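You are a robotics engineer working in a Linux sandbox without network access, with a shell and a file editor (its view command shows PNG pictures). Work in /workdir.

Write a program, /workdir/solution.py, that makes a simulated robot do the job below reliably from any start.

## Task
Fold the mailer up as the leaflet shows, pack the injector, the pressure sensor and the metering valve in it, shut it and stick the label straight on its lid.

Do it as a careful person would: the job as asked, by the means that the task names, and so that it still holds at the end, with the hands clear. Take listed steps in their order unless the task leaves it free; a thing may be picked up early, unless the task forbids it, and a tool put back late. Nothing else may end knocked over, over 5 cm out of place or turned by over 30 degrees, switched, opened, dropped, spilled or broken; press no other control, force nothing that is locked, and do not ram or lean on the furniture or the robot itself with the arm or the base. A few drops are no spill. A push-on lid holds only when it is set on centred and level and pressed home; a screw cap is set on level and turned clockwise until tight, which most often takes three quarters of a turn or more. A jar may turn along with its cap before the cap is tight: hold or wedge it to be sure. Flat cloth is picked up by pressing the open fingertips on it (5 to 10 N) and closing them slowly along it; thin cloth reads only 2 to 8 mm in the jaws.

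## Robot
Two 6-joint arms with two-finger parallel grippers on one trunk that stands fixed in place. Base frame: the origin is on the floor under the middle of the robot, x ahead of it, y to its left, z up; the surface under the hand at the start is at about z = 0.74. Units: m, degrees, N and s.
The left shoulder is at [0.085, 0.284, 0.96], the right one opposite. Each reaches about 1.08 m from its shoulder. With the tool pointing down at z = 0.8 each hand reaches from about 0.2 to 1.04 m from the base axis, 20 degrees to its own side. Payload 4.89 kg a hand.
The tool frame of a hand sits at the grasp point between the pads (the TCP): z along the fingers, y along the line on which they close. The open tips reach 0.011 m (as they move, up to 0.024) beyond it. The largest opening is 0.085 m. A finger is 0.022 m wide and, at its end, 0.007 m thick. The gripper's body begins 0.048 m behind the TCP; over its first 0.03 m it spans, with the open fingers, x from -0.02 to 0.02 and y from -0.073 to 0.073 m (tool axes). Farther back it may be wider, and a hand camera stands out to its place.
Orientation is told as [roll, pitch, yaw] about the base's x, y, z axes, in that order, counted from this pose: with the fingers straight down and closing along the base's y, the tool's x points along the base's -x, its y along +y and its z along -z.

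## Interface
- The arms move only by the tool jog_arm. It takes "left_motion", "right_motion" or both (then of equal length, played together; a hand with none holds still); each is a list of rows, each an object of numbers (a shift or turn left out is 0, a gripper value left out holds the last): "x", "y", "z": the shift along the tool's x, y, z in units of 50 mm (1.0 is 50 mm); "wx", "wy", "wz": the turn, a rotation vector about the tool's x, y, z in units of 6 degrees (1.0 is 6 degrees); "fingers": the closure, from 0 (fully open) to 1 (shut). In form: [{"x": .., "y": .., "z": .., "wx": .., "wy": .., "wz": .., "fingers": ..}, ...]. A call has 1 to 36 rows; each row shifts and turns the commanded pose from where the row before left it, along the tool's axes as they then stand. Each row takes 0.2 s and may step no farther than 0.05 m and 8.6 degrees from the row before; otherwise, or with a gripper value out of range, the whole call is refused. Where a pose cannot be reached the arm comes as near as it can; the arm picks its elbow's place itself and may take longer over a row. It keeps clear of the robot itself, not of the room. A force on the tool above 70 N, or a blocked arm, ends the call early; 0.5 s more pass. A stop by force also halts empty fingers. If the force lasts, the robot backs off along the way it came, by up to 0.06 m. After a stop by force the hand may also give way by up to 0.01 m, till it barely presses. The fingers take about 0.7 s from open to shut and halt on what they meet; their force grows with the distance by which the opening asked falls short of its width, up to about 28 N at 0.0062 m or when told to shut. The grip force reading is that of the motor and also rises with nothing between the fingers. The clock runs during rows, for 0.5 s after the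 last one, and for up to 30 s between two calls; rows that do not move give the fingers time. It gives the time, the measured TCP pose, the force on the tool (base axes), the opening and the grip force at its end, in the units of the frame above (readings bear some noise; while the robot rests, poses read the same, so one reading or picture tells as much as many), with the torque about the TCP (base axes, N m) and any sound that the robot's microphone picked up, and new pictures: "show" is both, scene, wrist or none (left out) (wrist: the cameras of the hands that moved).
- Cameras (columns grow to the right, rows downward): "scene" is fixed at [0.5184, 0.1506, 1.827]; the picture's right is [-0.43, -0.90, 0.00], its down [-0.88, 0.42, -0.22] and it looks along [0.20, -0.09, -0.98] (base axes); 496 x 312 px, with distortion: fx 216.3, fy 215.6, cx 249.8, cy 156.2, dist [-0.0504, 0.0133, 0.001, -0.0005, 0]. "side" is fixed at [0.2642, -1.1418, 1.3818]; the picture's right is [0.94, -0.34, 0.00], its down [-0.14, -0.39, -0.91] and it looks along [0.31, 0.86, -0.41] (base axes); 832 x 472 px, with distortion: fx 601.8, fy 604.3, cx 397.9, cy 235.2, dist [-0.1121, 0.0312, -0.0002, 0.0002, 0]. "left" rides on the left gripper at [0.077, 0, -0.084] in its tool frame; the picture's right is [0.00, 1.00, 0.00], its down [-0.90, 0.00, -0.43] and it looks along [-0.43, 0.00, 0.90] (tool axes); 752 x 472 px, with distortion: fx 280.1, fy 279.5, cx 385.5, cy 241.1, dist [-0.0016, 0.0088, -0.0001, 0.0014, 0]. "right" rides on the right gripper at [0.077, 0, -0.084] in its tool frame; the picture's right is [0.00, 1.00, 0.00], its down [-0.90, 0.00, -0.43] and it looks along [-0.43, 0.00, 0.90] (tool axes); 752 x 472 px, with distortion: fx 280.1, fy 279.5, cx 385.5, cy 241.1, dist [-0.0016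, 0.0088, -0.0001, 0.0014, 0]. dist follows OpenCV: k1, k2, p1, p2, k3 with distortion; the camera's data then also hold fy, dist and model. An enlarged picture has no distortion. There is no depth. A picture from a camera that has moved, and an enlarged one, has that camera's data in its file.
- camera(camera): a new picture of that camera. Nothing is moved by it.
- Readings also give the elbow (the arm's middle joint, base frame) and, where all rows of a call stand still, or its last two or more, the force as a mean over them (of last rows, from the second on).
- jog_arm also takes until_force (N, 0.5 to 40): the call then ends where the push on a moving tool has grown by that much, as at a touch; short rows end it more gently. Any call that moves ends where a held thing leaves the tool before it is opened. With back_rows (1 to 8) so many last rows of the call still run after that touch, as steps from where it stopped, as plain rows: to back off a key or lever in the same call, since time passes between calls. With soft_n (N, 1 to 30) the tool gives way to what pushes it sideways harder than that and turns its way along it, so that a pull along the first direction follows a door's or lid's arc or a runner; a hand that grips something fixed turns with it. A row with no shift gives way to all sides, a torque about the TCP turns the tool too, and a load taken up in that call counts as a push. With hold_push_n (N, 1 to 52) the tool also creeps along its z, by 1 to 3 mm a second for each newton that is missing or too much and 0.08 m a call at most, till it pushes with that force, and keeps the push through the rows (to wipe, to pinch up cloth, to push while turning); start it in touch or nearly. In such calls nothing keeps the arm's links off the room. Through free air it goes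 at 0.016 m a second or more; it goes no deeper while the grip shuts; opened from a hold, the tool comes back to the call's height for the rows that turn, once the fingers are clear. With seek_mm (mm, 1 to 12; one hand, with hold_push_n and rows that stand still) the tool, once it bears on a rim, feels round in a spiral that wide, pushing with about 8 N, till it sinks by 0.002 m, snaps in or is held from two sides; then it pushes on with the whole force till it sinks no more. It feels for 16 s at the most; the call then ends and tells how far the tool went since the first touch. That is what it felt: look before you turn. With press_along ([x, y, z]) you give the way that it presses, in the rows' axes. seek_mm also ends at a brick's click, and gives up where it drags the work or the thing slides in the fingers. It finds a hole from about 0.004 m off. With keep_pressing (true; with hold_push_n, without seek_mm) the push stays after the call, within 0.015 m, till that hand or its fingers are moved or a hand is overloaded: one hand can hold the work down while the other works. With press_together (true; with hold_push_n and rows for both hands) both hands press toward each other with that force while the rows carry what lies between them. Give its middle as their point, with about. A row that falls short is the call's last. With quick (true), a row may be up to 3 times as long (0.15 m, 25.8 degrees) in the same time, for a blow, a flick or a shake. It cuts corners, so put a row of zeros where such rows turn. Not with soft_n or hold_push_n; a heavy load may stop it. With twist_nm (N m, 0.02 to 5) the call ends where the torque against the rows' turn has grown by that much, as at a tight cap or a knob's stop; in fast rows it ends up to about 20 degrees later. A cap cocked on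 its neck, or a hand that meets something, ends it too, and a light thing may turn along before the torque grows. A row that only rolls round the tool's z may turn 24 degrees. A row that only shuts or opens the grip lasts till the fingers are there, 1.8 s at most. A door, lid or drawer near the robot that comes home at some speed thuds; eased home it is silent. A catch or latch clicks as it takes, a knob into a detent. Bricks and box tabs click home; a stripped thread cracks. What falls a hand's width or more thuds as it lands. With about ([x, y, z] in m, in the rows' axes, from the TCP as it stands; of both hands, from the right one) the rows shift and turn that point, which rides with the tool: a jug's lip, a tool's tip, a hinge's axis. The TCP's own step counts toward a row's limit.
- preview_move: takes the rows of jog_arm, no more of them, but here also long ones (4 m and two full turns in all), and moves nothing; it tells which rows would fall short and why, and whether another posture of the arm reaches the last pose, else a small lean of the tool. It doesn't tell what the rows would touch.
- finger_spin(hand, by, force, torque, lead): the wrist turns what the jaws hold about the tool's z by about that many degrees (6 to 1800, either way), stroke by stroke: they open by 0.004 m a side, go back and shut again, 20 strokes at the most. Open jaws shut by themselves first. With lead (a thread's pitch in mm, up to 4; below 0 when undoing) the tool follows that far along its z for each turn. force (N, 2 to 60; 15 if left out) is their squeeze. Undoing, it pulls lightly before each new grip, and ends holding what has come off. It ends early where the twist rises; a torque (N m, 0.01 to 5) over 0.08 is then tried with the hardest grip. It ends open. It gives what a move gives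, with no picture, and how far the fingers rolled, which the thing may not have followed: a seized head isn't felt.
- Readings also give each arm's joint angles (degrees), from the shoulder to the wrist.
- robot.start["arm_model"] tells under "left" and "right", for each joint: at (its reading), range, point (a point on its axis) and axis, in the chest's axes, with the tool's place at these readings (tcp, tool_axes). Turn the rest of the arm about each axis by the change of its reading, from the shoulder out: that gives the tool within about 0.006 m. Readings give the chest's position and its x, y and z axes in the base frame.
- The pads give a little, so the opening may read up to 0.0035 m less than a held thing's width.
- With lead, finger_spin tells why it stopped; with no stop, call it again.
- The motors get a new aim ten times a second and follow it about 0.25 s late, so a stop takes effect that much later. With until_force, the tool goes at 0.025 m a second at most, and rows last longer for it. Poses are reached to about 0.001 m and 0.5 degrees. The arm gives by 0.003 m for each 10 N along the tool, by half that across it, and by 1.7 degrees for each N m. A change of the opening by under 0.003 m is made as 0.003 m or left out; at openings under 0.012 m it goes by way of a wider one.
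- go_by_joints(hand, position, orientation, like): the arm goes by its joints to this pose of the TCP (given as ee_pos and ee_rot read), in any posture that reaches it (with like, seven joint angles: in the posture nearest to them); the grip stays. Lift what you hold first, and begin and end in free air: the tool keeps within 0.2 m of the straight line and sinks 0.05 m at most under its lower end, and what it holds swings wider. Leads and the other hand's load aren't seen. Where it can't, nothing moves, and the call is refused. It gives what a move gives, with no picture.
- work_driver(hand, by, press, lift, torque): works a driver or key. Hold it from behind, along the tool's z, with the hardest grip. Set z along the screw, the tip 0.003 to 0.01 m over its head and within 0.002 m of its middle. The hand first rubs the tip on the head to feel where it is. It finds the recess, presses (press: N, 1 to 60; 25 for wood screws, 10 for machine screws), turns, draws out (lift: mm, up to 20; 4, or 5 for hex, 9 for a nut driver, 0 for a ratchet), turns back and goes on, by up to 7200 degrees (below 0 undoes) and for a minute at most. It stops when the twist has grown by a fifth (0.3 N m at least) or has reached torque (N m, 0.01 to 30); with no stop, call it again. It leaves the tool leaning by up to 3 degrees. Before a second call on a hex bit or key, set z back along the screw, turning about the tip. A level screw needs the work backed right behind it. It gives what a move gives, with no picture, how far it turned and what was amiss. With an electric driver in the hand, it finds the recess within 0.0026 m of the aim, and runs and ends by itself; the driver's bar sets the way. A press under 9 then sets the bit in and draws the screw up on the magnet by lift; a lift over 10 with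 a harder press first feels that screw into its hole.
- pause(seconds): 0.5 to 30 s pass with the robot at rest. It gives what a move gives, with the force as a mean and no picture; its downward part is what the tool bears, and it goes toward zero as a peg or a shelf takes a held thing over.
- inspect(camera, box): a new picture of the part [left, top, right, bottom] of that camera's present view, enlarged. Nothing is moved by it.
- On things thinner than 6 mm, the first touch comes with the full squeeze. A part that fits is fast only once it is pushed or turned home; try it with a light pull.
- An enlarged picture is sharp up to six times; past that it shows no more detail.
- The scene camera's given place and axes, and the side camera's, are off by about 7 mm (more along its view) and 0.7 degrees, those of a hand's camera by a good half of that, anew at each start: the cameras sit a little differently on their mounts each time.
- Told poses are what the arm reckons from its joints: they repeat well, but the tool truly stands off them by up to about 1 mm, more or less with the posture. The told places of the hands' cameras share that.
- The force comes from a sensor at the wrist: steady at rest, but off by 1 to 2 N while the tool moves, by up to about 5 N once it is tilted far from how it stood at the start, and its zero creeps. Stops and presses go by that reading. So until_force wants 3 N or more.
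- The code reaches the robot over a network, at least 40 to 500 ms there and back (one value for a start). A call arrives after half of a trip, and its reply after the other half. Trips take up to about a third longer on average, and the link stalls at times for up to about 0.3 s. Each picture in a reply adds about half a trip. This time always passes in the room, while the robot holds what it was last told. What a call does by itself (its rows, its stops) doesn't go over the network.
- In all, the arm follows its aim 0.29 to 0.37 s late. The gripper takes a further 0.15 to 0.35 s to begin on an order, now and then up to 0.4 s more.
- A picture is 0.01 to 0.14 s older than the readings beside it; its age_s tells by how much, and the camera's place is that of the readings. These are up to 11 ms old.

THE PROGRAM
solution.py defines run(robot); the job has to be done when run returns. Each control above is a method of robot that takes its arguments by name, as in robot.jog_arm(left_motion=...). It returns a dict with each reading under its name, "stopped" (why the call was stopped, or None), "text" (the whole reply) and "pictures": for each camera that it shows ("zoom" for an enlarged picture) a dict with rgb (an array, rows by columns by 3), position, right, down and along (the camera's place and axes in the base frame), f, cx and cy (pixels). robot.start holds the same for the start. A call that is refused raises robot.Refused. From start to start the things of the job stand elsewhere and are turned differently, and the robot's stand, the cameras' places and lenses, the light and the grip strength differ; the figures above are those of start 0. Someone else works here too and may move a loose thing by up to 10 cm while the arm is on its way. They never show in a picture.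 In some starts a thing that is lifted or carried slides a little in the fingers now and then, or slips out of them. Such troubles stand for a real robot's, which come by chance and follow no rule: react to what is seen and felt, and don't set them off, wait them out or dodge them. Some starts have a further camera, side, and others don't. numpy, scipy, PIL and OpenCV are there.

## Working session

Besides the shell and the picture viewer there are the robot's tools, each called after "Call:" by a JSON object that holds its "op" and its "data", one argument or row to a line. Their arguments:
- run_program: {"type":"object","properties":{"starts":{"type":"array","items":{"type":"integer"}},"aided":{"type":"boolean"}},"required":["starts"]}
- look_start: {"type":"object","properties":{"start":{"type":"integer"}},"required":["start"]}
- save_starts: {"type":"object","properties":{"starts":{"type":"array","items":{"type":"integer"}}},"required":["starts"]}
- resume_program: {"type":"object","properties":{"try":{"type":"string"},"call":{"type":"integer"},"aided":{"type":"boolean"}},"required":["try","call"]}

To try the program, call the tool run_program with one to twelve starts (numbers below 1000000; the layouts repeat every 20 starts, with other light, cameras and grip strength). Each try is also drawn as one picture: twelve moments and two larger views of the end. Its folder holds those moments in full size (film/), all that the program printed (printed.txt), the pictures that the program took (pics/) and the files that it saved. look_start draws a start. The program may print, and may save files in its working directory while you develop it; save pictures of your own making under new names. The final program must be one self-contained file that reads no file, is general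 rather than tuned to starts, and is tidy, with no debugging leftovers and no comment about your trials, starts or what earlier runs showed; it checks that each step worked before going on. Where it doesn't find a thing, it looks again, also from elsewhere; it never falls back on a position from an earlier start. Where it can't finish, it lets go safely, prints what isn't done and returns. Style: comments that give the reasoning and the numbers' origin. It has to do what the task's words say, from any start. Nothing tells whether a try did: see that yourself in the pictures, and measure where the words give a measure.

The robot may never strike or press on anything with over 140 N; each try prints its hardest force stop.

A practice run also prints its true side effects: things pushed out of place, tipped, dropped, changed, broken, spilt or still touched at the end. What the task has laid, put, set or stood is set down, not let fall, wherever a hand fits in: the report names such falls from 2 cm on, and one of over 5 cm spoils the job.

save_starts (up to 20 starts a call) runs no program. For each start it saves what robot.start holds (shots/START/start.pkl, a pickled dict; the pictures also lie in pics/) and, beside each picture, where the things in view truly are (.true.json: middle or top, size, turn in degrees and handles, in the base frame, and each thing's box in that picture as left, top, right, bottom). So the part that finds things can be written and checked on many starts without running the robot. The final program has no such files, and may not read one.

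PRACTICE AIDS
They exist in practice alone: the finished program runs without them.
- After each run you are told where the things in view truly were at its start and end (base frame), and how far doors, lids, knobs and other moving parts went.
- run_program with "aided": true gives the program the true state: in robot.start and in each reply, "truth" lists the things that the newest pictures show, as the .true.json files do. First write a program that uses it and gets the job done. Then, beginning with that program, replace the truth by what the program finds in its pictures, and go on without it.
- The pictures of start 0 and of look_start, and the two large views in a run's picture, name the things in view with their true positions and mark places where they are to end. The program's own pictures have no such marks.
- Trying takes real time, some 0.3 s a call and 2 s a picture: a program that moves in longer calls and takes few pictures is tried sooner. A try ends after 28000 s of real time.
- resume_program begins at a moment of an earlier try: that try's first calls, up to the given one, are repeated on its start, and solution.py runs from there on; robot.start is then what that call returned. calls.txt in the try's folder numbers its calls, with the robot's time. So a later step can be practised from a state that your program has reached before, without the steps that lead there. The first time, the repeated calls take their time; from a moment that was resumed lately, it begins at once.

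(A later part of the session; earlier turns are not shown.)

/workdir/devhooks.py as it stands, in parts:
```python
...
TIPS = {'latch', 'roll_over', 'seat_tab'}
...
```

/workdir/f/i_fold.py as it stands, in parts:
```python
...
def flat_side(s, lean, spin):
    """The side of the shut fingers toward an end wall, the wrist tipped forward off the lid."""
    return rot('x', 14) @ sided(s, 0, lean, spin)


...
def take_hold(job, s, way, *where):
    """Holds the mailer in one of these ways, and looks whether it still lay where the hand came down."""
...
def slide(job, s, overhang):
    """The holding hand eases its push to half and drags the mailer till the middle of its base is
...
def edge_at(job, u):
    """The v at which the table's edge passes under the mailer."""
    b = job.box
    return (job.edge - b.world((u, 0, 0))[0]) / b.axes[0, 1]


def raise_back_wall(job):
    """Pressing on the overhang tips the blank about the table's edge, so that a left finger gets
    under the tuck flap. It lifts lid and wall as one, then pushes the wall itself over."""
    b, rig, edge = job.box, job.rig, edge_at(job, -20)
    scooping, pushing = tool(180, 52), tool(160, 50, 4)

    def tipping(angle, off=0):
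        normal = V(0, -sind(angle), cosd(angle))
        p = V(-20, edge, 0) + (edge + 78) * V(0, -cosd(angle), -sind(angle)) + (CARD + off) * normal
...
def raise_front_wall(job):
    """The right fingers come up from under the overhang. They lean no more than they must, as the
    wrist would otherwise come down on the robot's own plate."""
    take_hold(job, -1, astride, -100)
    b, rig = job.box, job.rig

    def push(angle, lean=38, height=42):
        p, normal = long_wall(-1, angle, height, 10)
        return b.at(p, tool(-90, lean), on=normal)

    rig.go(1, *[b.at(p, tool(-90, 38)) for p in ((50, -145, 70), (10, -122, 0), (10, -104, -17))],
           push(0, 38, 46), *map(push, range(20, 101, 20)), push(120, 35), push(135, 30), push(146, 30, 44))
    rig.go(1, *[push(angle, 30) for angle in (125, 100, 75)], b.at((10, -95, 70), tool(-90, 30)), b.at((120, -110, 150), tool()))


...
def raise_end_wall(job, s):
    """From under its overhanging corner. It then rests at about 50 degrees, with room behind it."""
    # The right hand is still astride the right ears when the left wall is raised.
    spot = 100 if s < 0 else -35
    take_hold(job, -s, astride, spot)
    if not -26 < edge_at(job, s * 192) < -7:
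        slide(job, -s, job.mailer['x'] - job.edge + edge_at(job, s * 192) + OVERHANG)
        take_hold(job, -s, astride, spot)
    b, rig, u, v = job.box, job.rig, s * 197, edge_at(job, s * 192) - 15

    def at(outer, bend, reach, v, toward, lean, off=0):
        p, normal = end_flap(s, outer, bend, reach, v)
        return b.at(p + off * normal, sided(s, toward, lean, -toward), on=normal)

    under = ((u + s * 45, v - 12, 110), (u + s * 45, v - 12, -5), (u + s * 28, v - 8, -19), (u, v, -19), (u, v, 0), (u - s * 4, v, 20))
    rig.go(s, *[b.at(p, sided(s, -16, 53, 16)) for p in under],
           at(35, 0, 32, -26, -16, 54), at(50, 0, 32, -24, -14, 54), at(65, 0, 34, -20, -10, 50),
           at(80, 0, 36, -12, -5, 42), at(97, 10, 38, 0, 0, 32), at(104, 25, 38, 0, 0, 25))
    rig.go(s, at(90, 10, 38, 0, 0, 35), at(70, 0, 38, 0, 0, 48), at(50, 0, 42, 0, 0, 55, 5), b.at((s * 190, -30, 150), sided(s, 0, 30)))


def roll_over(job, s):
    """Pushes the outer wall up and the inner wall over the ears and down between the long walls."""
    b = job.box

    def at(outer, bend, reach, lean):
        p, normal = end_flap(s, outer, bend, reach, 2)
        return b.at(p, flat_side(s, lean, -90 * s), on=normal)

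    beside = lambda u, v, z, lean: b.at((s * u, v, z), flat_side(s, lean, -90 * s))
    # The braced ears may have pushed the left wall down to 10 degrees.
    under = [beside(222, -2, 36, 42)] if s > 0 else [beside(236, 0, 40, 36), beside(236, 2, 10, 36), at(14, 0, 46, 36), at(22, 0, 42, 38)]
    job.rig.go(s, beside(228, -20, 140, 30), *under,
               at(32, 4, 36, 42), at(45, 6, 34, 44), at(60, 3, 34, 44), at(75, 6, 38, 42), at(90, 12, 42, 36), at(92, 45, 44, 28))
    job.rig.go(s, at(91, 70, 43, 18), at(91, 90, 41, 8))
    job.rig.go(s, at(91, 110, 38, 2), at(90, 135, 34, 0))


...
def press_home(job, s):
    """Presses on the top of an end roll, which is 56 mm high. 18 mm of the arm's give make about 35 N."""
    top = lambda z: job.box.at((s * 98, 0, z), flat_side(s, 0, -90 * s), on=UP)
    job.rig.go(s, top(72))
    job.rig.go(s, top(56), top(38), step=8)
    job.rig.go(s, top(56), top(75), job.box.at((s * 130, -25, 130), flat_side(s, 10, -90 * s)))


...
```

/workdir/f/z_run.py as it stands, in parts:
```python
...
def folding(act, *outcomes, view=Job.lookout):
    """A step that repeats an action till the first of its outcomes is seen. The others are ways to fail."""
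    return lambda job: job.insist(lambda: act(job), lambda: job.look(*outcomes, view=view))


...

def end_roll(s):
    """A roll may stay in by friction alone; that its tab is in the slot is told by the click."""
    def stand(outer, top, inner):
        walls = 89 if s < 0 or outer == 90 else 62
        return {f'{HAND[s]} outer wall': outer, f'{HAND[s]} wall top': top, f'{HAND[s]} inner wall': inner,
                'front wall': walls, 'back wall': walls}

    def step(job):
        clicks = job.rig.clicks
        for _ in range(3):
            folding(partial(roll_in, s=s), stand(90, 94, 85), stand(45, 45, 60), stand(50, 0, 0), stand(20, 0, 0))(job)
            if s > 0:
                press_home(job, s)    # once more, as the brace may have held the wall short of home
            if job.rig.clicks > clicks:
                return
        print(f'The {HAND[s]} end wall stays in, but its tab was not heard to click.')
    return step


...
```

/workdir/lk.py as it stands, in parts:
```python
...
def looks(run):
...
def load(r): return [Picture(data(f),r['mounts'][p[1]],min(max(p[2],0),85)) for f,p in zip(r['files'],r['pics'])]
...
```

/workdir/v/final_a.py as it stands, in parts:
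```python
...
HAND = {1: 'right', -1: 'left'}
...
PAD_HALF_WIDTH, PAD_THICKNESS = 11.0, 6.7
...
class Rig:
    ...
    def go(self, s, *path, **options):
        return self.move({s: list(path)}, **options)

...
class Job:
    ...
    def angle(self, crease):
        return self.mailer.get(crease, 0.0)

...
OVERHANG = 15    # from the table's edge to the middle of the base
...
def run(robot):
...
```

Call:
{"op": "resume_program", "data": {
  "try": "063_start241",
  "call": 199,
  "aided": true
}}

```text
start 241: the program ran to its end; ended at 388 s after 15 calls; force stops 0; side effects: none; picture: runs/064_start241/film.png
truly, at the start (base frame, m): mailer middle [0.742, -0.08, 0.741], turned 108.0 degrees; injector middle [0.574, 0.266, 0.75], turned -98.0 degrees; mailer inside top [0.738, -0.081, 0.743], turned 108.0 degrees; pressure sensor middle [0.671, 0.196, 0.752], turned -80.0 degrees; metering valve middle [0.78, 0.262, 0.751], turned -55.0 degrees; label middle [0.67, -0.344, 0.816], turned -114.0 degrees; label feeder middle [0.718, -0.365, 0.777], turned -114.0 degrees; mailer left lid wing middle [0.633, -0.232, 0.741], turned to 0.0 degrees (shut 90.0, open 0.0); mailer left back ear middle [0.709, -0.218, 0.741], turned to 0.0 degrees (shut 90.0, open 0.0); mailer left inner wall middle [0.8, -0.26, 0.741], turned to 0.0 degrees (shut 90.0, open 0.0); mailer left wall top middle [0.791, -0.232, 0.741], turned to -0.0 degrees (shut 90.0, open 0.0); mailer left outer wall middle [0.782, -0.204, 0.741], turned to -0.0 degrees (shut 90.0, open 0.0); mailer right inner wall middle [0.684, 0.1, 0.741], turned to 0.0 degrees (shut 90.0, open 0.0); mailer lid middle [0.6, -0.126, 0.741], turned to -0.0 degrees (shut 90.0, open 0.0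); mailer right wall top middle [0.693, 0.072, 0.741], turned to 0.0 degrees (shut 90.0, open 0.0); mailer tuck flap middle [0.533, -0.147, 0.741], turned to -0.0 degrees (shut 90.0, open 0.0)
truly, at the end (base frame, m): mailer middle [0.567, 0.016, 0.741], turned -90.0 degrees; injector middle [0.582, 0.4, 0.75], turned -99.0 degrees; mailer inside top [0.571, 0.016, 0.743], turned -90.0 degrees; pressure sensor middle [0.665, 0.356, 0.752], turned -82.0 degrees; metering valve middle [0.812, 0.282, 0.751], turned -54.0 degrees; label middle [0.67, -0.344, 0.816], turned -114.0 degrees; mailer right wall top middle [0.567, -0.085, 0.794], turned to 94.3 degrees (shut 90.0, open 0.0); mailer right lid wing middle [0.621, -0.095, 0.842], turned to 0.0 degrees (shut 90.0, open 0.0); mailer right inner wall middle [0.567, -0.081, 0.768], turned to 84.9 degrees (shut 90.0, open 0.0); mailer right outer wall middle [0.567, -0.088, 0.768], turned to 89.5 degrees (shut 90.0, open 0.0); mailer right front ear middle [0.539, -0.085, 0.767], turned to 89.4 degrees (shut 90.0, open 0.0); mailer right back ear middle [0.596, -0.084, 0.767], turned to 89.4 degrees (shut 90.0, open 0.0); mailer lid middle [0.621, 0.016, 0.842], turned to -0.9 degrees (shut 90.0, open 0.0); mailer front wall middle [0.517, 0.015, 0.768], turned to 88.0 degrees (shut 90.0, open 0.0); mailer back wall middle [0.617, 0.016, 0.768], turned to 87.7 degrees (shut 90.0, open 0.0); mailer tuck flap middle [0.624, 0.016, 0.912], turned to 1.1 degrees (shut 90.0, open 0.0)
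truly, parts that move: mailer left lid wing turns from 90 (shut) to 0 (open) degrees: 0 at the start, -0.8 to 0.6 on the way, -0.8 at the end; mailer left back ear turns from 90 (shut) to 0 (open) degrees: 0 at the start, -4.2 to 171.8 on the way, 81.8 at the end; mailer left inner wall turns from 90 (shut) to 0 (open) degrees: 0 at the start, 0 to 12.4 on the way, 1.3 at the end; mailer left wall top turns from 90 (shut) to 0 (open) degrees: -0 at the start, -0.1 to 14.5 on the way, 1.3 at the end; mailer left outer wall turns from 90 (shut) to 0 (open) degrees: -0 at the start, -0 to 102.5 on the way, 40.5 at the end; mailer right inner wall turns from 90 (shut) to 0 (open) degrees: 0 at the start, 0 to 110.1 on the way, 84.9 at the end; mailer lid turns from 90 (shut) to 0 (open) degrees: -0 at the start, -6.3 to 5.4 on the way, -0.9 at the end; mailer right wall top turns from 90 (shut) to 0 (open) degrees: 0 at the start, -0.1 to 94.3 on the way, 94.3 at the end
Done.
```

```bash
cd /workdir && cut -c1-230 runs/064_start241/log.txt | sed -E 's/ (lbe|lfe|low)=[0-9]+//g'
```

```text
=== step 0 probe call 0 t=0
# press 98 0 18 0 0.0
1 seat_tab+11 t370 l[0,0,-1]e0g24 R[0,1,0]e1g0 @98.2,-0.7,73.4 bw=81 fw=81 rbe=89 rfe=90 riw=106 row=90 rwt=73 (566 16 -90 t0) 
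2 seat_tab+11 t371 l[0,0,-1]e1g24 R[-6,-3,37]e17g0 @97.8,0.5,56.5 bw=81 fw=81 rbe=90 rfe=90 riw=100 row=90 rwt=79 (566 16 -90 t0) 
3 seat_tab+11 t372 l[0,0,-1]e0g24 R[0,0,0]e1g0 @98.6,-0.2,76.0 bw=87 fw=88 rbe=89 rfe=89 riw=99 row=90 rwt=80 (566 16 -90 t0) ['heard: click']
# press 98 0 21 0 0.0
4 seat_tab+11 t373 l[0,0,-1]e0g24 R[0,0,0]e1g0 @98.7,-0.0,73.4 bw=88 fw=88 rbe=89 rfe=89 riw=99 row=90 rwt=80 (566 16 -90 t0) 
5 seat_tab+11 t375 l[0,0,-1]e1g24 R[-9,-3,42]e18g0 @97.1,0.4,55.1 bw=88 fw=88 rbe=90 rfe=90 riw=85 row=90 rwt=94 (567 16 -90 t0) 
6 seat_tab+11 t376 l[0,0,-1]e0g24 R[-1,0,0]e1g0 @98.1,0.2,75.8 bw=88 fw=88 rbe=89 rfe=89 riw=85 row=90 rwt=94 (567 16 -90 t0) 
# press 98 0 24 0 0.0
7 seat_tab+11 t377 l[0,0,-1]e0g24 R[0,0,0]e0g0 @98.2,0.1,73.8 bw=88 fw=88 rbe=89 rfe=89 riw=85 row=90 rwt=94 (567 16 -90 t0) 
8 seat_tab+11 t379 l[1,0,-1]e1g24 R[-10,0,48]e21g0 @96.9,0.7,55.1 bw=88 fw=88 rbe=90 rfe=90 riw=85 row=90 rwt=94 (567 16 -90 t0) 
9 seat_tab+11 t380 l[0,0,-1]e0g24 R[-1,0,0]e1g0 @98.7,0.2,76.0 bw=88 fw=88 rbe=89 rfe=89 riw=85 row=90 rwt=94 (567 15 -90 t0) 
# press 98 0 27 0 0.0
10 seat_tab+11 t381 l[0,0,0]e0g24 R[0,-1,1]e1g0 @98.6,0.2,73.3 bw=88 fw=88 rbe=89 rfe=89 riw=85 row=90 rwt=94 (567 15 -90 t0) 
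11 seat_tab+11 t383 l[0,0,-1]e1g24 R[-13,-4,55]e24g0 @97.3,0.6,54.7 bw=88 fw=88 rbe=90 rfe=90 riw=85 row=90 rwt=94 (567 15 -90 t0) 
12 seat_tab+11 t384 l[0,0,0]e0g24 R[0,0,0]e1g0 @98.5,0.4,75.4 bw=88 fw=88 rbe=89 rfe=89 riw=85 row=90 rwt=94 (567 15 -90 t0) 
# press 98 0 29 0 0.0
13 seat_tab+11 t385 l[0,0,-1]e0g24 R[0,1,0]e0g0 @98.2,0.3,73.6 bw=88 fw=88 rbe=89 rfe=89 riw=85 row=90 rwt=94 (567 15 -90 t0) 
14 seat_tab+11 t387 l[0,0,0]e2g24 R[-14,-5,60]e26g0 @97.2,0.7,54.8 bw=88 fw=88 rbe=90 rfe=90 riw=85 row=90 rwt=94 (567 15 -90 t0) 
15 seat_tab+11 t388 l[0,0,0]e0g24 R[-1,0,0]e1g0 @98.2,0.3,76.2 bw=88 fw=88 rbe=89 rfe=89 riw=85 row=90 rwt=94 (567 16 -90 t0) 
```

```bash
cd /workdir && python3 - <<'E'
def sub(path, a, b):
    t = open(path).read(); assert t.count(a) == 1, (path, a, t.count(a)); open(path, 'w').write(t.replace(a, b))
sub('f/i_fold.py', '''    """Presses on the top of an end roll, which is 56 mm high. 18 mm of the arm's give make about 35 N."""''',
 '''    """Presses on the top of an end roll, which is 56 mm high. Its two creases take up to 42 N to
    let the tab down; 26 mm of the arm's give make about 52 N."""''')
sub('f/i_fold.py', 'top(56), top(38), step=8', 'top(56), top(30), step=8')
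E
python3 - <<'E'
import pickle, glob, numpy as np, re
for d in sorted(glob.glob('/workdir/runs/05[2-9]_start*') + glob.glob('/workdir/runs/06[01]_start*')):
    try: L = pickle.load(open(d + '/looks.pkl', 'rb'))
    except Exception: continue
    log = open(d + '/log.txt').read()
    fn = {int(m.group(1)): m.group(2) for m in re.finditer(r'^(\d+) (\w+)\+', log, re.M)}
    last = {}
    for l in L:
        if l['kind'] != 'picture': continue
        n = l['pic'][0]
        for name, t in l['truth'].items():
            if name in ('mailer', 'injector', 'pressure sensor', 'metering valve', 'label feeder'):
                p = np.array(t['centre'][:2]) * 1000
                if name in last and np.linalg.norm(p - last[name][1]) > 20:
                    between = {fn[k] for k in range(last[name][0], n + 1) if k in fn}
                    if not between & ({'drag', 'slide'} if name == 'mailer' else {'carry'}):
                        print(d[-11:], name, last[name][0], n, (p - last[name][1]).round(), sorted(between)[:5])
                last[name] = n, p
E
```

```text
/054_start0 injector 20 30 [-18.  30.] ['find_parts', 'pick_up', 'set_down']
054_start10 metering valve 20 31 [-2. 25.] ['pick_up', 'set_down']
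054_start10 injector 31 41 [ 4. 58.] ['find_parts', 'pick_up', 'set_down']
054_start10 metering valve 220 231 [-128. -403.] ['pack_part', 'pick_up', 'set_down']
054_start10 pressure sensor 237 248 [-244. -270.] ['pack_part', 'pick_up', 'set_down']
054_start10 injector 254 265 [ -40. -374.] ['pack_part', 'pick_up', 'set_down']
054_start14 injector 20 31 [19. 57.] ['pick_up', 'set_down']
054_start14 pressure sensor 31 42 [10. 33.] ['pick_up', 'set_down']
054_start14 metering valve 42 51 [24.  3.] ['find_parts', 'let_fall_clear', 'pick_up', 'set_down']
054_start14 metering valve 233 241 [-200.   -2.] ['find_parts', 'let_fall_clear', 'pick_up', 'set_down']
054_start14 metering valve 247 258 [ -35. -262.] ['pack_part', 'pick_up', 'set_down']
054_start14 pressure sensor 264 275 [-135. -290.] ['pack_part', 'pick_up', 'set_down']
054_start14 injector 281 292 [ -25. -376.] ['pack_part', 'pick_up', 'set_down']
/054_start3 injector 26 37 [-4. 49.] ['pick_up', 'set_down']
/054_start3 metering valve 37 47 [60. -1.] ['find_parts', 'pick_up', 'set_down']
/054_start3 mailer 171 177 [36.  0.] ['brace', 'look']
/054_start5 injector 28 39 [27. 78.] ['pick_up', 'set_down']
/054_start5 pressure sensor 39 50 [-5. 52.] ['pick_up', 'set_down']
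/054_start5 metering valve 50 60 [-14.  79.] ['find_parts', 'pick_up', 'set_down']
/054_start9 pressure sensor 20 31 [  4. 139.] ['pick_up', 'set_down']
/054_start9 injector 31 42 [ -1. 172.] ['pick_up', 'set_down']
/054_start9 metering valve 42 52 [36. 15.] ['find_parts', 'pick_up', 'set_down']
/059_start0 injector 20 30 [-18.  31.] ['find_parts', 'pick_up', 'set_down']
/059_start0 metering valve 228 239 [-261. -332.] ['pack_part', 'pick_up', 'set_down']
/059_start0 pressure sensor 245 256 [ -82. -289.] ['pack_part', 'pick_up', 'set_down']
/059_start0 injector 262 273 [ -38. -377.] ['pack_part', 'pick_up', 'set_down']
/059_start1 injector 30 41 [ -2. 126.] ['pick_up', 'set_down']
/059_start1 metering valve 41 52 [34. 21.] ['pick_up', 'set_down']
/059_start1 pressure sensor 52 62 [ -6. 160.] ['find_parts', 'pick_up', 'set_down']
/059_start1 metering valve 271 282 [-237. -316.] ['pack_part', 'pick_up', 'set_down']
/059_start1 pressure sensor 288 299 [ -88. -291.] ['pack_part', 'pick_up', 'set_down']
/059_start1 injector 305 316 [ -40. -380.] ['pack_part', 'pick_up', 'set_down']
/059_start2 metering valve 22 32 [143. 111.] ['find_parts', 'pick_up', 'set_down']
/059_start2 metering valve 225 236 [-102. -411.] ['pack_part', 'pick_up', 'set_down']
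/059_start2 pressure sensor 242 253 [-237. -304.] ['pack_part', 'pick_up', 'set_down']
/059_start2 injector 259 270 [ -39. -399.] ['pack_part', 'pick_up', 'set_down']
/059_start3 injector 20 31 [-2. 49.] ['pick_up', 'set_down']
/059_start3 metering valve 31 41 [62.  1.] ['find_parts', 'pick_up', 'set_down']
/059_start4 metering valve 20 26 [ 6. 50.] ['find_parts', 'let_fall_clear', 'pick_up']
/059_start4 metering valve 34 44 [30. 17.] ['find_parts', 'pick_up', 'set_down']
/059_start5 injector 28 39 [26. 79.] ['pick_up', 'set_down']
/059_start5 pressure sensor 39 50 [-4. 52.] ['pick_up', 'set_down']
/059_start5 metering valve 50 60 [-15.  93.] ['find_parts', 'pick_up', 'set_down']
/059_start5 metering valve 258 269 [-249. -249.] ['pack_part', 'pick_up', 'set_down']
/059_start5 pressure sensor 275 286 [-144. -279.] ['pack_part', 'pick_up', 'set_down']
/059_start5 injector 292 303 [ -55. -372.] ['pack_part', 'pick_up', 'set_down']
/059_start6 pressure sensor 20 30 [-3. 41.] ['find_parts', 'pick_up', 'set_down']
/059_start6 mailer 160 165 [ 49. -31.] ['brace', 'look']
/059_start6 mailer 170 175 [-15. -17.] ['brace', 'look']
/059_start6 mailer 175 181 [28. 19.] ['let_go', 'look']
/059_start6 mailer 182 187 [-22. -20.] ['brace', 'look']
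/059_start6 mailer 187 192 [62. 50.] ['let_go', 'look']
/059_start7 metering valve 20 26 [ 56. -26.] ['find_parts', 'let_fall_clear', 'pick_up']
/059_start7 metering valve 246 257 [-182. -373.] ['pack_part', 'pick_up', 'set_down']
/059_start7 pressure sensor 263 274 [ -93. -455.] ['pack_part', 'pick_up', 'set_down']
/059_start7 injector 280 291 [ -31. -481.] ['pack_part', 'pick_up', 'set_down']
```

```bash
cd /workdir && ls shots/0 shots/0/pics | head -20; python3 - <<'E'
import pickle, glob, numpy as np, re, json
for d in sorted(glob.glob('/workdir/runs/059_start*') + glob.glob('/workdir/runs/06[01]_start*')):
    n = int(d.split('start')[1]) % 20
    try: L = pickle.load(open(d + '/looks.pkl', 'rb'))
    except Exception: continue
    T = {}
    for f in glob.glob(f'/workdir/shots/{n}/pics/*.true.json'):
        j = json.load(open(f)); j = j if isinstance(j, list) else j.get('things', j)
        for t in j: T[t['name']] = t
    first = {}
    for l in L:
        if l['kind'] == 'picture':
            for name, t in l['truth'].items(): first.setdefault(name, (l['pic'][0], t))
    out = []
    for name in ('mailer', 'injector', 'pressure sensor', 'metering valve', 'label'):
        if name in T and name in first:
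            c = T[name].get('centre') or T[name].get('middle')
            dd = (np.array(first[name][1]['centre'][:2]) - c[:2]) * 1000
            if np.linalg.norm(dd) > 4: out.append(f'{name}@{first[name][0]} {dd.round()}')
    print(d[-11:], out)
E
```

```text
shots/0:
pics
start.pkl

shots/0/pics:
000_left.json
000_left.png
000_left.true.json
000_right.json
000_right.png
000_right.true.json
000_scene.json
000_scene.png
000_scene.true.json
000_side.json
000_side.png
000_side.true.json
/059_start0 []
/059_start1 []
/059_start2 []
/059_start3 []
/059_start4 []
/059_start5 []
/059_start6 []
/059_start7 []
060_start11 []
060_start12 []
060_start13 []
060_start15 []
060_start16 []
060_start17 []
060_start18 []
060_start19 []
/060_start8 []
061_start16 []
061_start18 []
061_start23 []
061_start24 []
061_start26 []
061_start29 []
```

```bash
cd /workdir
python3 - <<'E'
def sub(path, a, b):
    t = open(path).read(); assert t.count(a) == 1, (path, a, t.count(a)); open(path, 'w').write(t.replace(a, b))
sub('f/i_fold.py', '''    # The braced ears may have pushed the left wall down to 10 degrees.
    under = [beside(222, -2, 36, 42)] if s > 0 else [beside(236, 0, 40, 36), beside(236, 2, 10, 36), at(14, 0, 46, 36), at(22, 0, 42, 38)]
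    job.rig.go(s, beside(228, -20, 140, 30), *under,
               at(32, 4, 36, 42), at(45, 6, 34, 44), at(60, 3, 34, 44), at(75, 6, 38, 42), at(90, 12, 42, 36), at(92, 45, 44, 28))
    job.rig.go(s, at(91, 70, 43, 18), at(91, 90, 41, 8))
''', '''    if job.angle(f'{HAND[s]} inner wall'):
        # A roll that has sprung out stays hooked. The finger pushes the outer wall up, and its
        # slanted end holds the corner while it goes over it.
        job.rig.go(s, beside(200, -20, 140, 30), *[beside(u, 2, z, 40) for u, z in ((195, 60), (172, 20), (143, 21), (127, 31), (113, 38))])
        job.rig.go(s, *[beside(u, 2, z, lean) for u, z, lean in ((112, 47, 40), (105, 55, 40), (98, 58, 15), (88, 56, 0), (76, 50, 0))])
    else:
        # The braced ears may have pushed the left wall down to 10 degrees.
        low = [beside(236, 0, 40, 36), beside(236, 2, 10, 36), at(14, 0, 46, 36), at(22, 0, 42, 38)]
        job.rig.go(s, beside(228, -20, 140, 30), *(low if s < 0 else [beside(222, -2, 36, 42)]),
                   at(32, 4, 36, 42), at(45, 6, 34, 44), at(60, 3, 34, 44), at(75, 6, 38, 42), at(90, 12, 42, 36), at(92, 45, 44, 28))
        job.rig.go(s, at(91, 70, 43, 18), at(91, 90, 41, 8))
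''')
sub('f/i_fold.py', '''def raise_back_wall(job):''', '''def hold_at_edge(job, s, spot, u):
    """Holds the mailer astride a spot. Where it no longer overhangs as planned at u, it is slid back."""
    take_hold(job, s, astride, spot)
    if not -26 < edge_at(job, u) < -7:
        slide(job, s, job.mailer['x'] - job.edge + edge_at(job, u) + OVERHANG)
        take_hold(job, s, astride, spot)


def raise_back_wall(job):''')
sub('f/i_fold.py', '''    take_hold(job, -1, astride, -100)
    b, rig = job.box, job.rig
''', '''    hold_at_edge(job, -1, -100, 10)
    b, rig = job.box, job.rig
''')
sub('f/i_fold.py', '''    # The right hand is still astride the right ears when the left wall is raised.
    spot = 100 if s < 0 else -35
    take_hold(job, -s, astride, spot)
    if not -26 < edge_at(job, s * 192) < -7:
        slide(job, -s, job.mailer['x'] - job.edge + edge_at(job, s * 192) + OVERHANG)
        take_hold(job, -s, astride, spot)
''', '''    # The right hand is still astride the right ears when the left wall is raised.
    hold_at_edge(job, -s, 100 if s < 0 else -35, s * 192)
''')
E
cat > probe.py <<'E'

_latch, _press_home, _first = latch, press_home, [True]
def latch(job, s, braced):
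    if not _first[0]: return _latch(job, s, braced)
    b, rig = job.box, job.rig
    at = lambda u, z, lean=-7: b.at((s * (u - PAD_HALF_WIDTH), 6, z), flat_side(s, lean, -90 * s))
    rig.go(s, at(69, 24, -3), at(69, 13), at(78, 14), step=5)
    rig.go(s, at(50, 14, 0), at(40, 30, 0), at(30, 90, 0))
def press_home(job, s):
    _first[0] = False
    _press_home(job, s)
TIPS.add('press_home')
E
grep -h "=== step 3" -A4 runs/06[01]_start*/log.txt | grep LOOK | cut -c1-60 | head -20; python3 build.py resume=061_start26:9 steps=1 extra=probe.py
```

```text
resume 061_start26 call 146
1740 lines
```

Call:
{"op": "resume_program", "data": {
  "try": "061_start26",
  "call": 146,
  "aided": true
}}

```text
start 26: the program ran to its end; ended at 356 s after 49 calls; force stops 1, the hardest at 70 N; side effects: wp box is still touched; wp box front is still touched; picture: runs/065_start26/film.png
truly, at the start (base frame, m): mailer middle [0.671, -0.01, 0.741], turned -87.0 degrees; injector middle [0.708, 0.342, 0.75], turned -89.0 degrees; mailer inside top [0.675, -0.01, 0.743], turned -87.0 degrees; pressure sensor middle [0.796, 0.236, 0.752], turned -102.0 degrees; metering valve middle [0.927, 0.211, 0.751], turned -131.0 degrees; label middle [0.841, -0.362, 0.816], turned -58.0 degrees; mailer right inner wall middle [0.679, -0.199, 0.741], turned to 0.0 degrees (shut 90.0, open 0.0); mailer right wall top middle [0.678, -0.17, 0.741], turned to 0.0 degrees (shut 90.0, open 0.0); mailer right front ear middle [0.602, -0.134, 0.741], turned to -0.0 degrees (shut 90.0, open 0.0); mailer right outer wall middle [0.677, -0.14, 0.741], turned to -0.0 degrees (shut 90.0, open 0.0); mailer right back ear middle [0.75, -0.127, 0.741], turned to 0.0 degrees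 (shut 90.0, open 0.0); mailer front wall middle [0.596, -0.013, 0.741], turned to -0.0 degrees (shut 90.0, open 0.0); mailer right lid wing middle [0.826, -0.114, 0.741], turned to 0.0 degrees (shut 90.0, open 0.0); mailer left inner wall middle [0.663, 0.179, 0.741], turned to 0.0 degrees (shut 90.0, open 0.0); mailer back wall middle [0.747, -0.007, 0.741], turned to -0.0 degrees (shut 90.0, open 0.0); mailer left wall top middle [0.664, 0.15, 0.741], turned to 0.0 degrees (shut 90.0, open 0.0)
truly, at the end (base frame, m): mailer middle [0.669, -0.111, 0.741], turned -88.0 degrees; injector middle [0.708, 0.342, 0.75], turned -89.0 degrees; mailer inside top [0.673, -0.111, 0.743], turned -88.0 degrees; pressure sensor middle [0.795, 0.277, 0.752], turned -100.0 degrees; metering valve middle [0.927, 0.211, 0.751], turned -131.0 degrees; label middle [0.841, -0.362, 0.816], turned -58.0 degrees; mailer right inner wall middle [0.673, -0.208, 0.77], turned to 98.1 degrees (shut 90.0, open 0.0); mailer right outer wall middle [0.673, -0.215, 0.768], turned to 89.5 degrees (shut 90.0, open 0.0); mailer right wall top middle [0.673, -0.212, 0.795], turned to 81.0 degrees (shut 90.0, open 0.0); mailer right front ear middle [0.643, -0.213, 0.768], turned to 89.4 degrees (shut 90.0, open 0.0); mailer back wall middle [0.718, -0.109, 0.768], turned to 89.2 degrees (shut 90.0, open 0.0); mailer front wall middle [0.618, -0.113, 0.768], turned to 84.5 degrees (shut 90.0, open 0.0); mailer right lid wing middle [0.724, -0.22, 0.842], turned to 0.0 degrees (shut 90.0, open 0.0); mailer lid middle [0.72, -0.109, 0.842], turned to -0.6 degrees (shut 90.0, open 0.0); mailer left inner wall middle [0.665, -0.015, 0.768], turned to 86.1 degrees (shut 90.0, open 0.0); mailer tuck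 flap middle [0.721, -0.109, 0.912], turned to 1.0 degrees (shut 90.0, open 0.0)
truly, parts that move: mailer right inner wall turns from 90 (shut) to 0 (open) degrees: 0 at the start, 0 to 98.1 on the way, 98.1 at the end; mailer right wall top turns from 90 (shut) to 0 (open) degrees: 0 at the start, 0 to 81.1 on the way, 81 at the end; mailer right front ear turns from 90 (shut) to 0 (open) degrees: -0 at the start, -0 to 89.4 on the way, 89.4 at the end; mailer right outer wall turns from 90 (shut) to 0 (open) degrees: -0 at the start, -0 to 89.5 on the way, 89.5 at the end; mailer right back ear turns from 90 (shut) to 0 (open) degrees: 0 at the start, 0 to 89.4 on the way, 89.4 at the end; mailer front wall turns from 90 (shut) to 0 (open) degrees: -0 at the start, -0 to 87.8 on the way, 84.5 at the end; mailer right lid wing turns from 90 (shut) to 0 (open) degrees: 0 at the start, 0 to 0 on the way, 0 at the end; mailer left inner wall turns from 90 (shut) to 0 (open) degrees: 0 at the start, 0 to 109.4 on the way, 86.1 at the end
Done.
```

```bash
cd /workdir && cut -c1-300 runs/065_start26/log.txt | sed -E 's/ (rbe|rfe|row|riw|rwt)=[0-9]+//g; s/ t[0-9]+ / /' | cut -c1-190
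```

```text
=== step 9 roll in the left end wall call 146 t=264
# try
147 pin+4 l[0,0,0]e1g23 R[0,-1,0]e1g0 bw=88 fw=87 (664 -58 -88 t0) 
148 pin+5 l[1,0,0]e1g23 R[0,0,13]e7g0 bw=88 fw=87 (664 -59 -88 t0) 
149 pin+6 l[0,0,0]e1g23 R[-5,-1,40]e6g0 bw=88 fw=86 (664 -59 -88 t0) 
150 look+6 L[0,1,0]e1g23 r[-5,-1,40]e6g0 bw=88 fw=86 (664 -59 -88 t0) 
LOOK [151] n143 (664.2 -58.4 -88.0) err rwt+12.9 riw-13.0 lbe+8.4 x+0.2 y+0.6 yaw-0.0
152 roll_over+17 L[0,0,2]e2g0 r[-4,-2,39]e6g0 @-69.9,2.8,96.6 bw=88 fw=86 liw=14 low=90 lwt=31 (664 -59 -88 t0) 
153 roll_over+19 L[1,0,2]e1g0 r[-6,0,40]e6g0 @-56.4,2.6,64.3 lbe=90 lfe=90 liw=13 low=90 lwt=70 (664 -59 -88 t0) 
154 roll_over+20 L[2,-4,3]e2g0 r[-6,0,40]e6g0 @-64.5,2.7,41.5 lbe=89 lfe=89 liw=32 low=87 lwt=94 (664 -59 -88 t0) 
155 latch+4 L[0,-2,0]e1g0 r[-5,-1,40]e6g0 @-66.0,6.6,14.2 bw=88 lbe=89 lfe=90 liw=58 low=89 lwt=97 (664 -59 -88 t0) 
156 latch+5 L[0,0,0]e2g0 r[-5,-1,39]e6g0 @-17.9,6.9,91.0 bw=88 fw=85 (664 -59 -88 t0) 
157 press_home+4 L[0,0,0]e1g0 r[-6,-2,40]e6g0 @-97.4,0.6,74.1 lbe=88 lfe=88 liw=26 low=46 lwt=51 (664 -58 -88 t0) 
158 press_home+5 L[0,-1,14]e7g0 r[-4,-1,39]e6g0 @-96.3,1.7,38.3 lbe=88 lfe=89 liw=26 low=44 lwt=52 (664 -58 -88 t0) 
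159 press_home+6 L[0,0,0]e1g0 r[-3,-2,39]e6g0 @-129.4,-23.9,129.8 bw=88 fw=85 liw=24 (664 -58 -88 t0) 
160 look+6 L[0,0,0]e1g0 r[-3,0,39]e6g0 bw=88 fw=85 lbe=88 (664 -59 -88 t0) 
LOOK [161] n131 (664.5 -57.6 -88.2) err rwt+12.9 riw-13.0 x+0.5 y+1.4 yaw-0.2
# try
162 roll_over+12 L[0,1,0]e1g0 r[-3,0,39]e6g0 @-112.8,2.8,38.1 lbe=90 lfe=89 liw=24 low=90 lwt=48 (664 -59 -88 t0) 
163 roll_over+13 L[2,37,7]e14g0 r[0,-19,39]e8g0 @-89.7,6.1,52.5 bw=88 lfe=126 liw=24 low=92 lwt=48 (667 -82 -90 t0) 
164 roll_over+20 L[0,1,1]e25g0 r[-1,-1,5]e10g0 @-88.6,7.0,51.5 bw=88 fw=87 lbe=96 lfe=93 liw=24 low=77 lwt=48 (667 -97 -89 t0) ['stopped in row 2 (right hand): the force on the tool passed i
# BUMP stopped in row 2 (right hand): the force on the tool passed its limit at 70 N (the readings are from after the stop); the commanded pose is now the measured one
165 back_off+5 l[1,0,1]e0g0 R[0,-1,0]e2g0 bw=88 fw=88 lbe=88 lfe=88 liw=24 low=55 lwt=48 (669 -114 -88 t0) 
166 back_off+5 l[0,0,0]e0g0 R[0,-1,0]e1g0 fw=88 lbe=88 lfe=88 liw=24 low=52 lwt=48 (669 -116 -88 t0) 
167 back_off+5 L[1,0,0]e1g0 r[0,-1,0]e0g0 lbe=88 lfe=88 liw=24 low=50 lwt=48 (670 -116 -88 t0) 
168 back_off+5 L[1,0,0]e1g0 r[0,-1,0]e1g0 bw=88 fw=88 liw=24 low=50 lwt=48 (670 -116 -88 t0) 
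169 look+6 L[0,0,0]e1g0 R[0,-1,0]e0g0 liw=24 lwt=48 (670 -116 -88 t0) 
LOOK [170, 171] n156 (670.0 -115.6 -88.1) err rwt+12.9 liw+35.8 riw-13.1 x-0.0 y+0.4 yaw-0.1
# try
172 pin+4 l[0,0,0]e1g0 R[0,-1,0]e1g0 bw=88 fw=88 (670 -116 -88 t0) 
173 pin+5 l[0,0,0]e1g0 R[1,-1,16]e7g0 bw=88 fw=88 (669 -116 -88 t1) 
174 pin+6 l[0,0,0]e2g0 R[-2,-3,40]e5g0 bw=88 fw=86 lbe=88 (669 -116 -88 t0) 
175 look+6 L[0,0,0]e2g0 r[-2,-3,40]e5g0 bw=88 fw=86 lbe=88 (669 -116 -88 t0) 
LOOK [176] n120 (669.8 -115.9 -88.1) err rwt+13.0 riw-13.1 x+0.8 y+0.1 yaw-0.1
177 roll_over+12 L[-1,1,-1]e2g0 r[-2,-2,39]e5g0 @-113.9,2.8,39.0 lbe=89 lfe=89 liw=24 low=90 lwt=48 (669 -116 -88 t0) 
178 roll_over+13 L[1,0,3]e2g0 r[-4,-2,39]e5g0 @-76.2,2.5,52.4 lbe=89 lfe=89 liw=33 low=86 lwt=86 (670 -117 -88 t0) 
179 roll_over+20 L[0,-1,4]e3g0 r[-3,-2,38]e5g0 @-65.8,2.9,42.8 lbe=89 lfe=88 liw=55 low=84 lwt=74 (670 -117 -88 t0) 
180 latch+8 L[1,-9,0]e3g0 r[-4,-2,39]e5g0 @-70.5,6.6,15.5 bw=88 lbe=89 lfe=89 liw=67 low=89 lwt=94 (670 -117 -88 t0) 
181 latch+12 L[1,-9,1]e2g0 r[-4,-3,39]e5g0 @-77.5,6.5,17.5 bw=88 lbe=89 lfe=89 liw=94 low=89 lwt=76 (670 -117 -88 t0) 
182 latch+12 L[2,-8,0]e3g0 r[-4,-3,39]e5g0 @-83.4,6.6,18.3 bw=88 lbe=90 lfe=90 liw=109 low=90 lwt=70 (670 -117 -88 t0) 
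183 latch+12 L[2,-14,-3]e4g0 r[-4,-2,39]e6g0 @-84.5,6.5,18.2 bw=88 lbe=89 lfe=89 liw=109 low=90 lwt=71 (670 -117 -88 t0) 
184 latch+12 L[1,-17,-1]e5g0 r[-3,1,39]e6g0 @-85.5,6.0,18.2 bw=88 lbe=89 lfe=89 liw=109 low=90 lwt=72 (669 -115 -88 t0) 
185 latch+12 L[1,-18,-2]e6g0 r[-3,4,39]e6g0 @-87.1,5.5,18.3 bw=88 lbe=89 lfe=89 liw=108 low=90 lwt=72 (669 -114 -88 t0) 
186 latch+12 L[0,-21,-2]e6g0 r[-2,7,38]e6g0 @-89.2,5.0,18.4 bw=88 lbe=89 lfe=89 liw=108 low=90 lwt=72 (669 -112 -88 t0) 
187 latch+12 L[-1,-26,-1]e8g0 r[-1,10,38]e7g0 @-90.1,5.0,18.3 bw=88 lbe=89 lfe=89 liw=108 low=90 lwt=72 (669 -111 -88 t0) 
188 latch+19 L[0,-13,7]e7g0 r[-1,9,38]e7g0 @-89.9,6.9,12.3 bw=88 lbe=89 lfe=89 liw=102 low=90 lwt=78 (669 -111 -88 t0) 
189 latch+21 L[1,0,0]e1g0 r[0,8,38]e6g0 @-82.5,6.7,12.1 bw=88 lbe=89 lfe=89 liw=100 low=90 lwt=79 (669 -111 -88 t0) 
190 latch+22 L[0,0,0]e2g0 r[0,8,38]e6g0 @-77.4,6.4,71.2 lbe=89 lfe=89 liw=100 low=90 lwt=79 (669 -111 -88 t0) 
191 press_home+4 L[1,0,0]e1g0 r[-1,8,39]e6g0 @-99.0,-0.0,74.1 lbe=89 lfe=89 liw=100 low=90 lwt=79 (669 -111 -88 t0) 
192 press_home+5 L[-9,3,46]e24g0 r[2,7,38]e6g0 @-97.7,0.2,55.9 lbe=90 lfe=90 liw=86 low=90 lwt=94 (669 -111 -88 t0) ['heard: click']
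193 press_home+6 L[0,0,0]e1g0 r[0,6,40]e6g0 @-131.1,-25.3,130.7 bw=89 fw=84 lwt=93 (669 -111 -88 t0) 
194 look+6 L[0,0,0]e2g0 r[-1,6,41]e6g0 bw=89 fw=84 liw=86 (669 -111 -88 t0) 
LOOK [195] n120 (669.7 -112.0 -87.8) err rwt+13.0 riw-13.1 x+0.7 y-1.0 yaw+0.2
=== step 10 fold in the left wing call 195 t=355
```

```bash
cd /workdir && python3 - <<'E'
def sub(path, a, b):
    t = open(path).read(); assert t.count(a) == 1, (path, a, t.count(a)); open(path, 'w').write(t.replace(a, b))
sub('f/i_fold.py', '''        job.rig.go(s, *[beside(u, 2, z, lean) for u, z, lean in ((112, 47, 40), (105, 55, 40), (98, 58, 15), (88, 56, 0), (76, 50, 0))])
''', '''        job.rig.go(s, *[beside(u, 2, z, lean) for u, z, lean in
                        ((113, 49, 40), (107, 59, 40), (100, 63, 30), (92, 62, 10), (83, 58, 0), (73, 50, 0))])
''')
sub('f/z_run.py', '''            folding(partial(roll_in, s=s), stand(90, 94, 85), stand(45, 45, 60), stand(50, 0, 0), stand(20, 0, 0))(job)
''', '''            folding(partial(roll_in, s=s), stand(90, 94, 85), *[stand(*angles) for angles in SPRUNG])(job)
''')
sub('f/z_run.py', '''def end_roll(s):''', '''SPRUNG = [(45, 45, 60), (45, 45, 20), (50, 0, 0), (20, 0, 0)]    # outer wall, top and inner wall of a roll that failed


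def end_roll(s):''')
E
cat > probe.py <<'E'

_latch, _press_home, _first = latch, press_home, [2]
def latch(job, s, braced):
    if not _first[0]: return _latch(job, s, braced)
    b, rig = job.box, job.rig
    at = lambda u, z, lean=-7: b.at((s * (u - PAD_HALF_WIDTH), 6, z), flat_side(s, lean, -90 * s))
    rig.go(s, at(69, 24, -3), at(69, 13), at(78, 14), step=5)
    if _first[0] == 1: rig.go(s, at(84, 15), at(90, 17), at(92, 18), step=4)
    rig.go(s, at(50, 14, 0), at(40, 30, 0), at(30, 90, 0))
def press_home(job, s):
    _first[0] = max(0, _first[0] - 1)
    _press_home(job, s)
TIPS.add('press_home')
E
grep "=== step 8" runs/061_start26/log.txt; python3 build.py resume=061_start26:8 steps=1 extra=probe.py
```

```text
=== step 8 roll in the right end wall call 112 t=199
resume 061_start26 call 112
1745 lines
```

Call:
{"op": "resume_program", "data": {
  "try": "061_start26",
  "call": 112,
  "aided": true
}}

```text
start 26: the program ran to its end; ended at 344 s after 74 calls; force stops 3, the hardest at 95 N; side effects: none; picture: runs/066_start26/film.png
truly, at the start (base frame, m): mailer middle [0.671, -0.01, 0.741], turned -87.0 degrees; injector middle [0.708, 0.342, 0.75], turned -89.0 degrees; mailer inside top [0.675, -0.01, 0.743], turned -87.0 degrees; pressure sensor middle [0.796, 0.236, 0.752], turned -102.0 degrees; metering valve middle [0.927, 0.211, 0.751], turned -131.0 degrees; label middle [0.841, -0.362, 0.816], turned -58.0 degrees; mailer right inner wall middle [0.679, -0.199, 0.741], turned to 0.0 degrees (shut 90.0, open 0.0); mailer right wall top middle [0.678, -0.17, 0.741], turned to 0.0 degrees (shut 90.0, open 0.0); mailer right front ear middle [0.602, -0.134, 0.741], turned to -0.0 degrees (shut 90.0, open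 0.0); mailer right outer wall middle [0.677, -0.14, 0.741], turned to -0.0 degrees (shut 90.0, open 0.0); mailer right back ear middle [0.75, -0.127, 0.741], turned to 0.0 degrees (shut 90.0, open 0.0); mailer front wall middle [0.596, -0.013, 0.741], turned to -0.0 degrees (shut 90.0, open 0.0); mailer right lid wing middle [0.826, -0.114, 0.741], turned to 0.0 degrees (shut 90.0, open 0.0); mailer left inner wall middle [0.663, 0.179, 0.741], turned to 0.0 degrees (shut 90.0, open 0.0); mailer back wall middle [0.747, -0.007, 0.741], turned to -0.0 degrees (shut 90.0, open 0.0); mailer left wall top middle [0.664, 0.15, 0.741], turned to 0.0 degrees (shut 90.0, open 0.0)
truly, at the end (base frame, m): mailer middle [0.682, 0.043, 0.741], turned -94.0 degrees; injector middle [0.708, 0.342, 0.75], turned -89.0 degrees; mailer inside top [0.686, 0.042, 0.743], turned -94.0 degrees; pressure sensor middle [0.795, 0.277, 0.752], turned -100.0 degrees; metering valve middle [0.927, 0.211, 0.751], turned -131.0 degrees; label middle [0.841, -0.362, 0.816], turned -58.0 degrees; mailer left inner wall middle [0.694, 0.205, 0.803], turned to 1.2 degrees (shut 90.0, open 0.0); mailer left lid wing middle [0.782, 0.146, 0.832], turned to -1.4 degrees (shut 90.0, open 0.0); mailer right lid wing middle [0.765, -0.075, 0.833], turned to 0.0 degrees (shut 90.0, open 0.0); mailer tuck flap middle [0.804, 0.033, 0.896], turned to 1.0 degrees (shut 90.0, open 0.0); mailer right inner wall middle [0.673, -0.067, 0.796], turned to 60.1 degrees (shut 90.0, open 0.0); mailer right wall top middle [0.671, -0.093, 0.786], turned to 54.4 degrees (shut 90.0, open 0.0); mailer left wall top middle [0.693, 0.186, 0.781], turned to 1.1 degrees (shut 90.0, open 0.0); mailer left front ear middle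 [0.652, 0.146, 0.772], turned to 87.1 degrees (shut 90.0, open 0.0); mailer right front ear middle [0.637, -0.055, 0.772], turned to 88.0 degrees (shut 90.0, open 0.0); mailer lid middle [0.773, 0.036, 0.832], turned to -1.3 degrees (shut 90.0, open 0.0)
truly, parts that move: mailer right inner wall turns from 90 (shut) to 0 (open) degrees: 0 at the start, 0 to 116.7 on the way, 60.1 at the end; mailer right wall top turns from 90 (shut) to 0 (open) degrees: 0 at the start, -0.1 to 98.2 on the way, 54.4 at the end; mailer right front ear turns from 90 (shut) to 0 (open) degrees: -0 at the start, -8.7 to 171.9 on the way, 88 at the end; mailer right outer wall turns from 90 (shut) to 0 (open) degrees: -0 at the start, -0 to 102.1 on the way, 90.3 at the end; mailer right back ear turns from 90 (shut) to 0 (open) degrees: 0 at the start, -1.1 to 172 on the way, 88.4 at the end; mailer front wall turns from 90 (shut) to 0 (open) degrees: -0 at the start, -0.1 to 139.8 on the way, 70.7 at the end; mailer right lid wing turns from 90 (shut) to 0 (open) degrees: 0 at the start, 0 to 0 on the way, 0 at the end; mailer left inner wall turns from 90 (shut) to 0 (open) degrees: 0 at the start, 0 to 12.2 on the way, 1.2 at the end
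Could not roll in the right end wall: it failed 3 times. Not done: roll in the right end wall; roll in the left end wall; fold in the left wing; fold in the right wing; fold in the tuck flap; pack the metering valve; pack the pressure sensor; pack the injector; shut the lid; stick on the label
```

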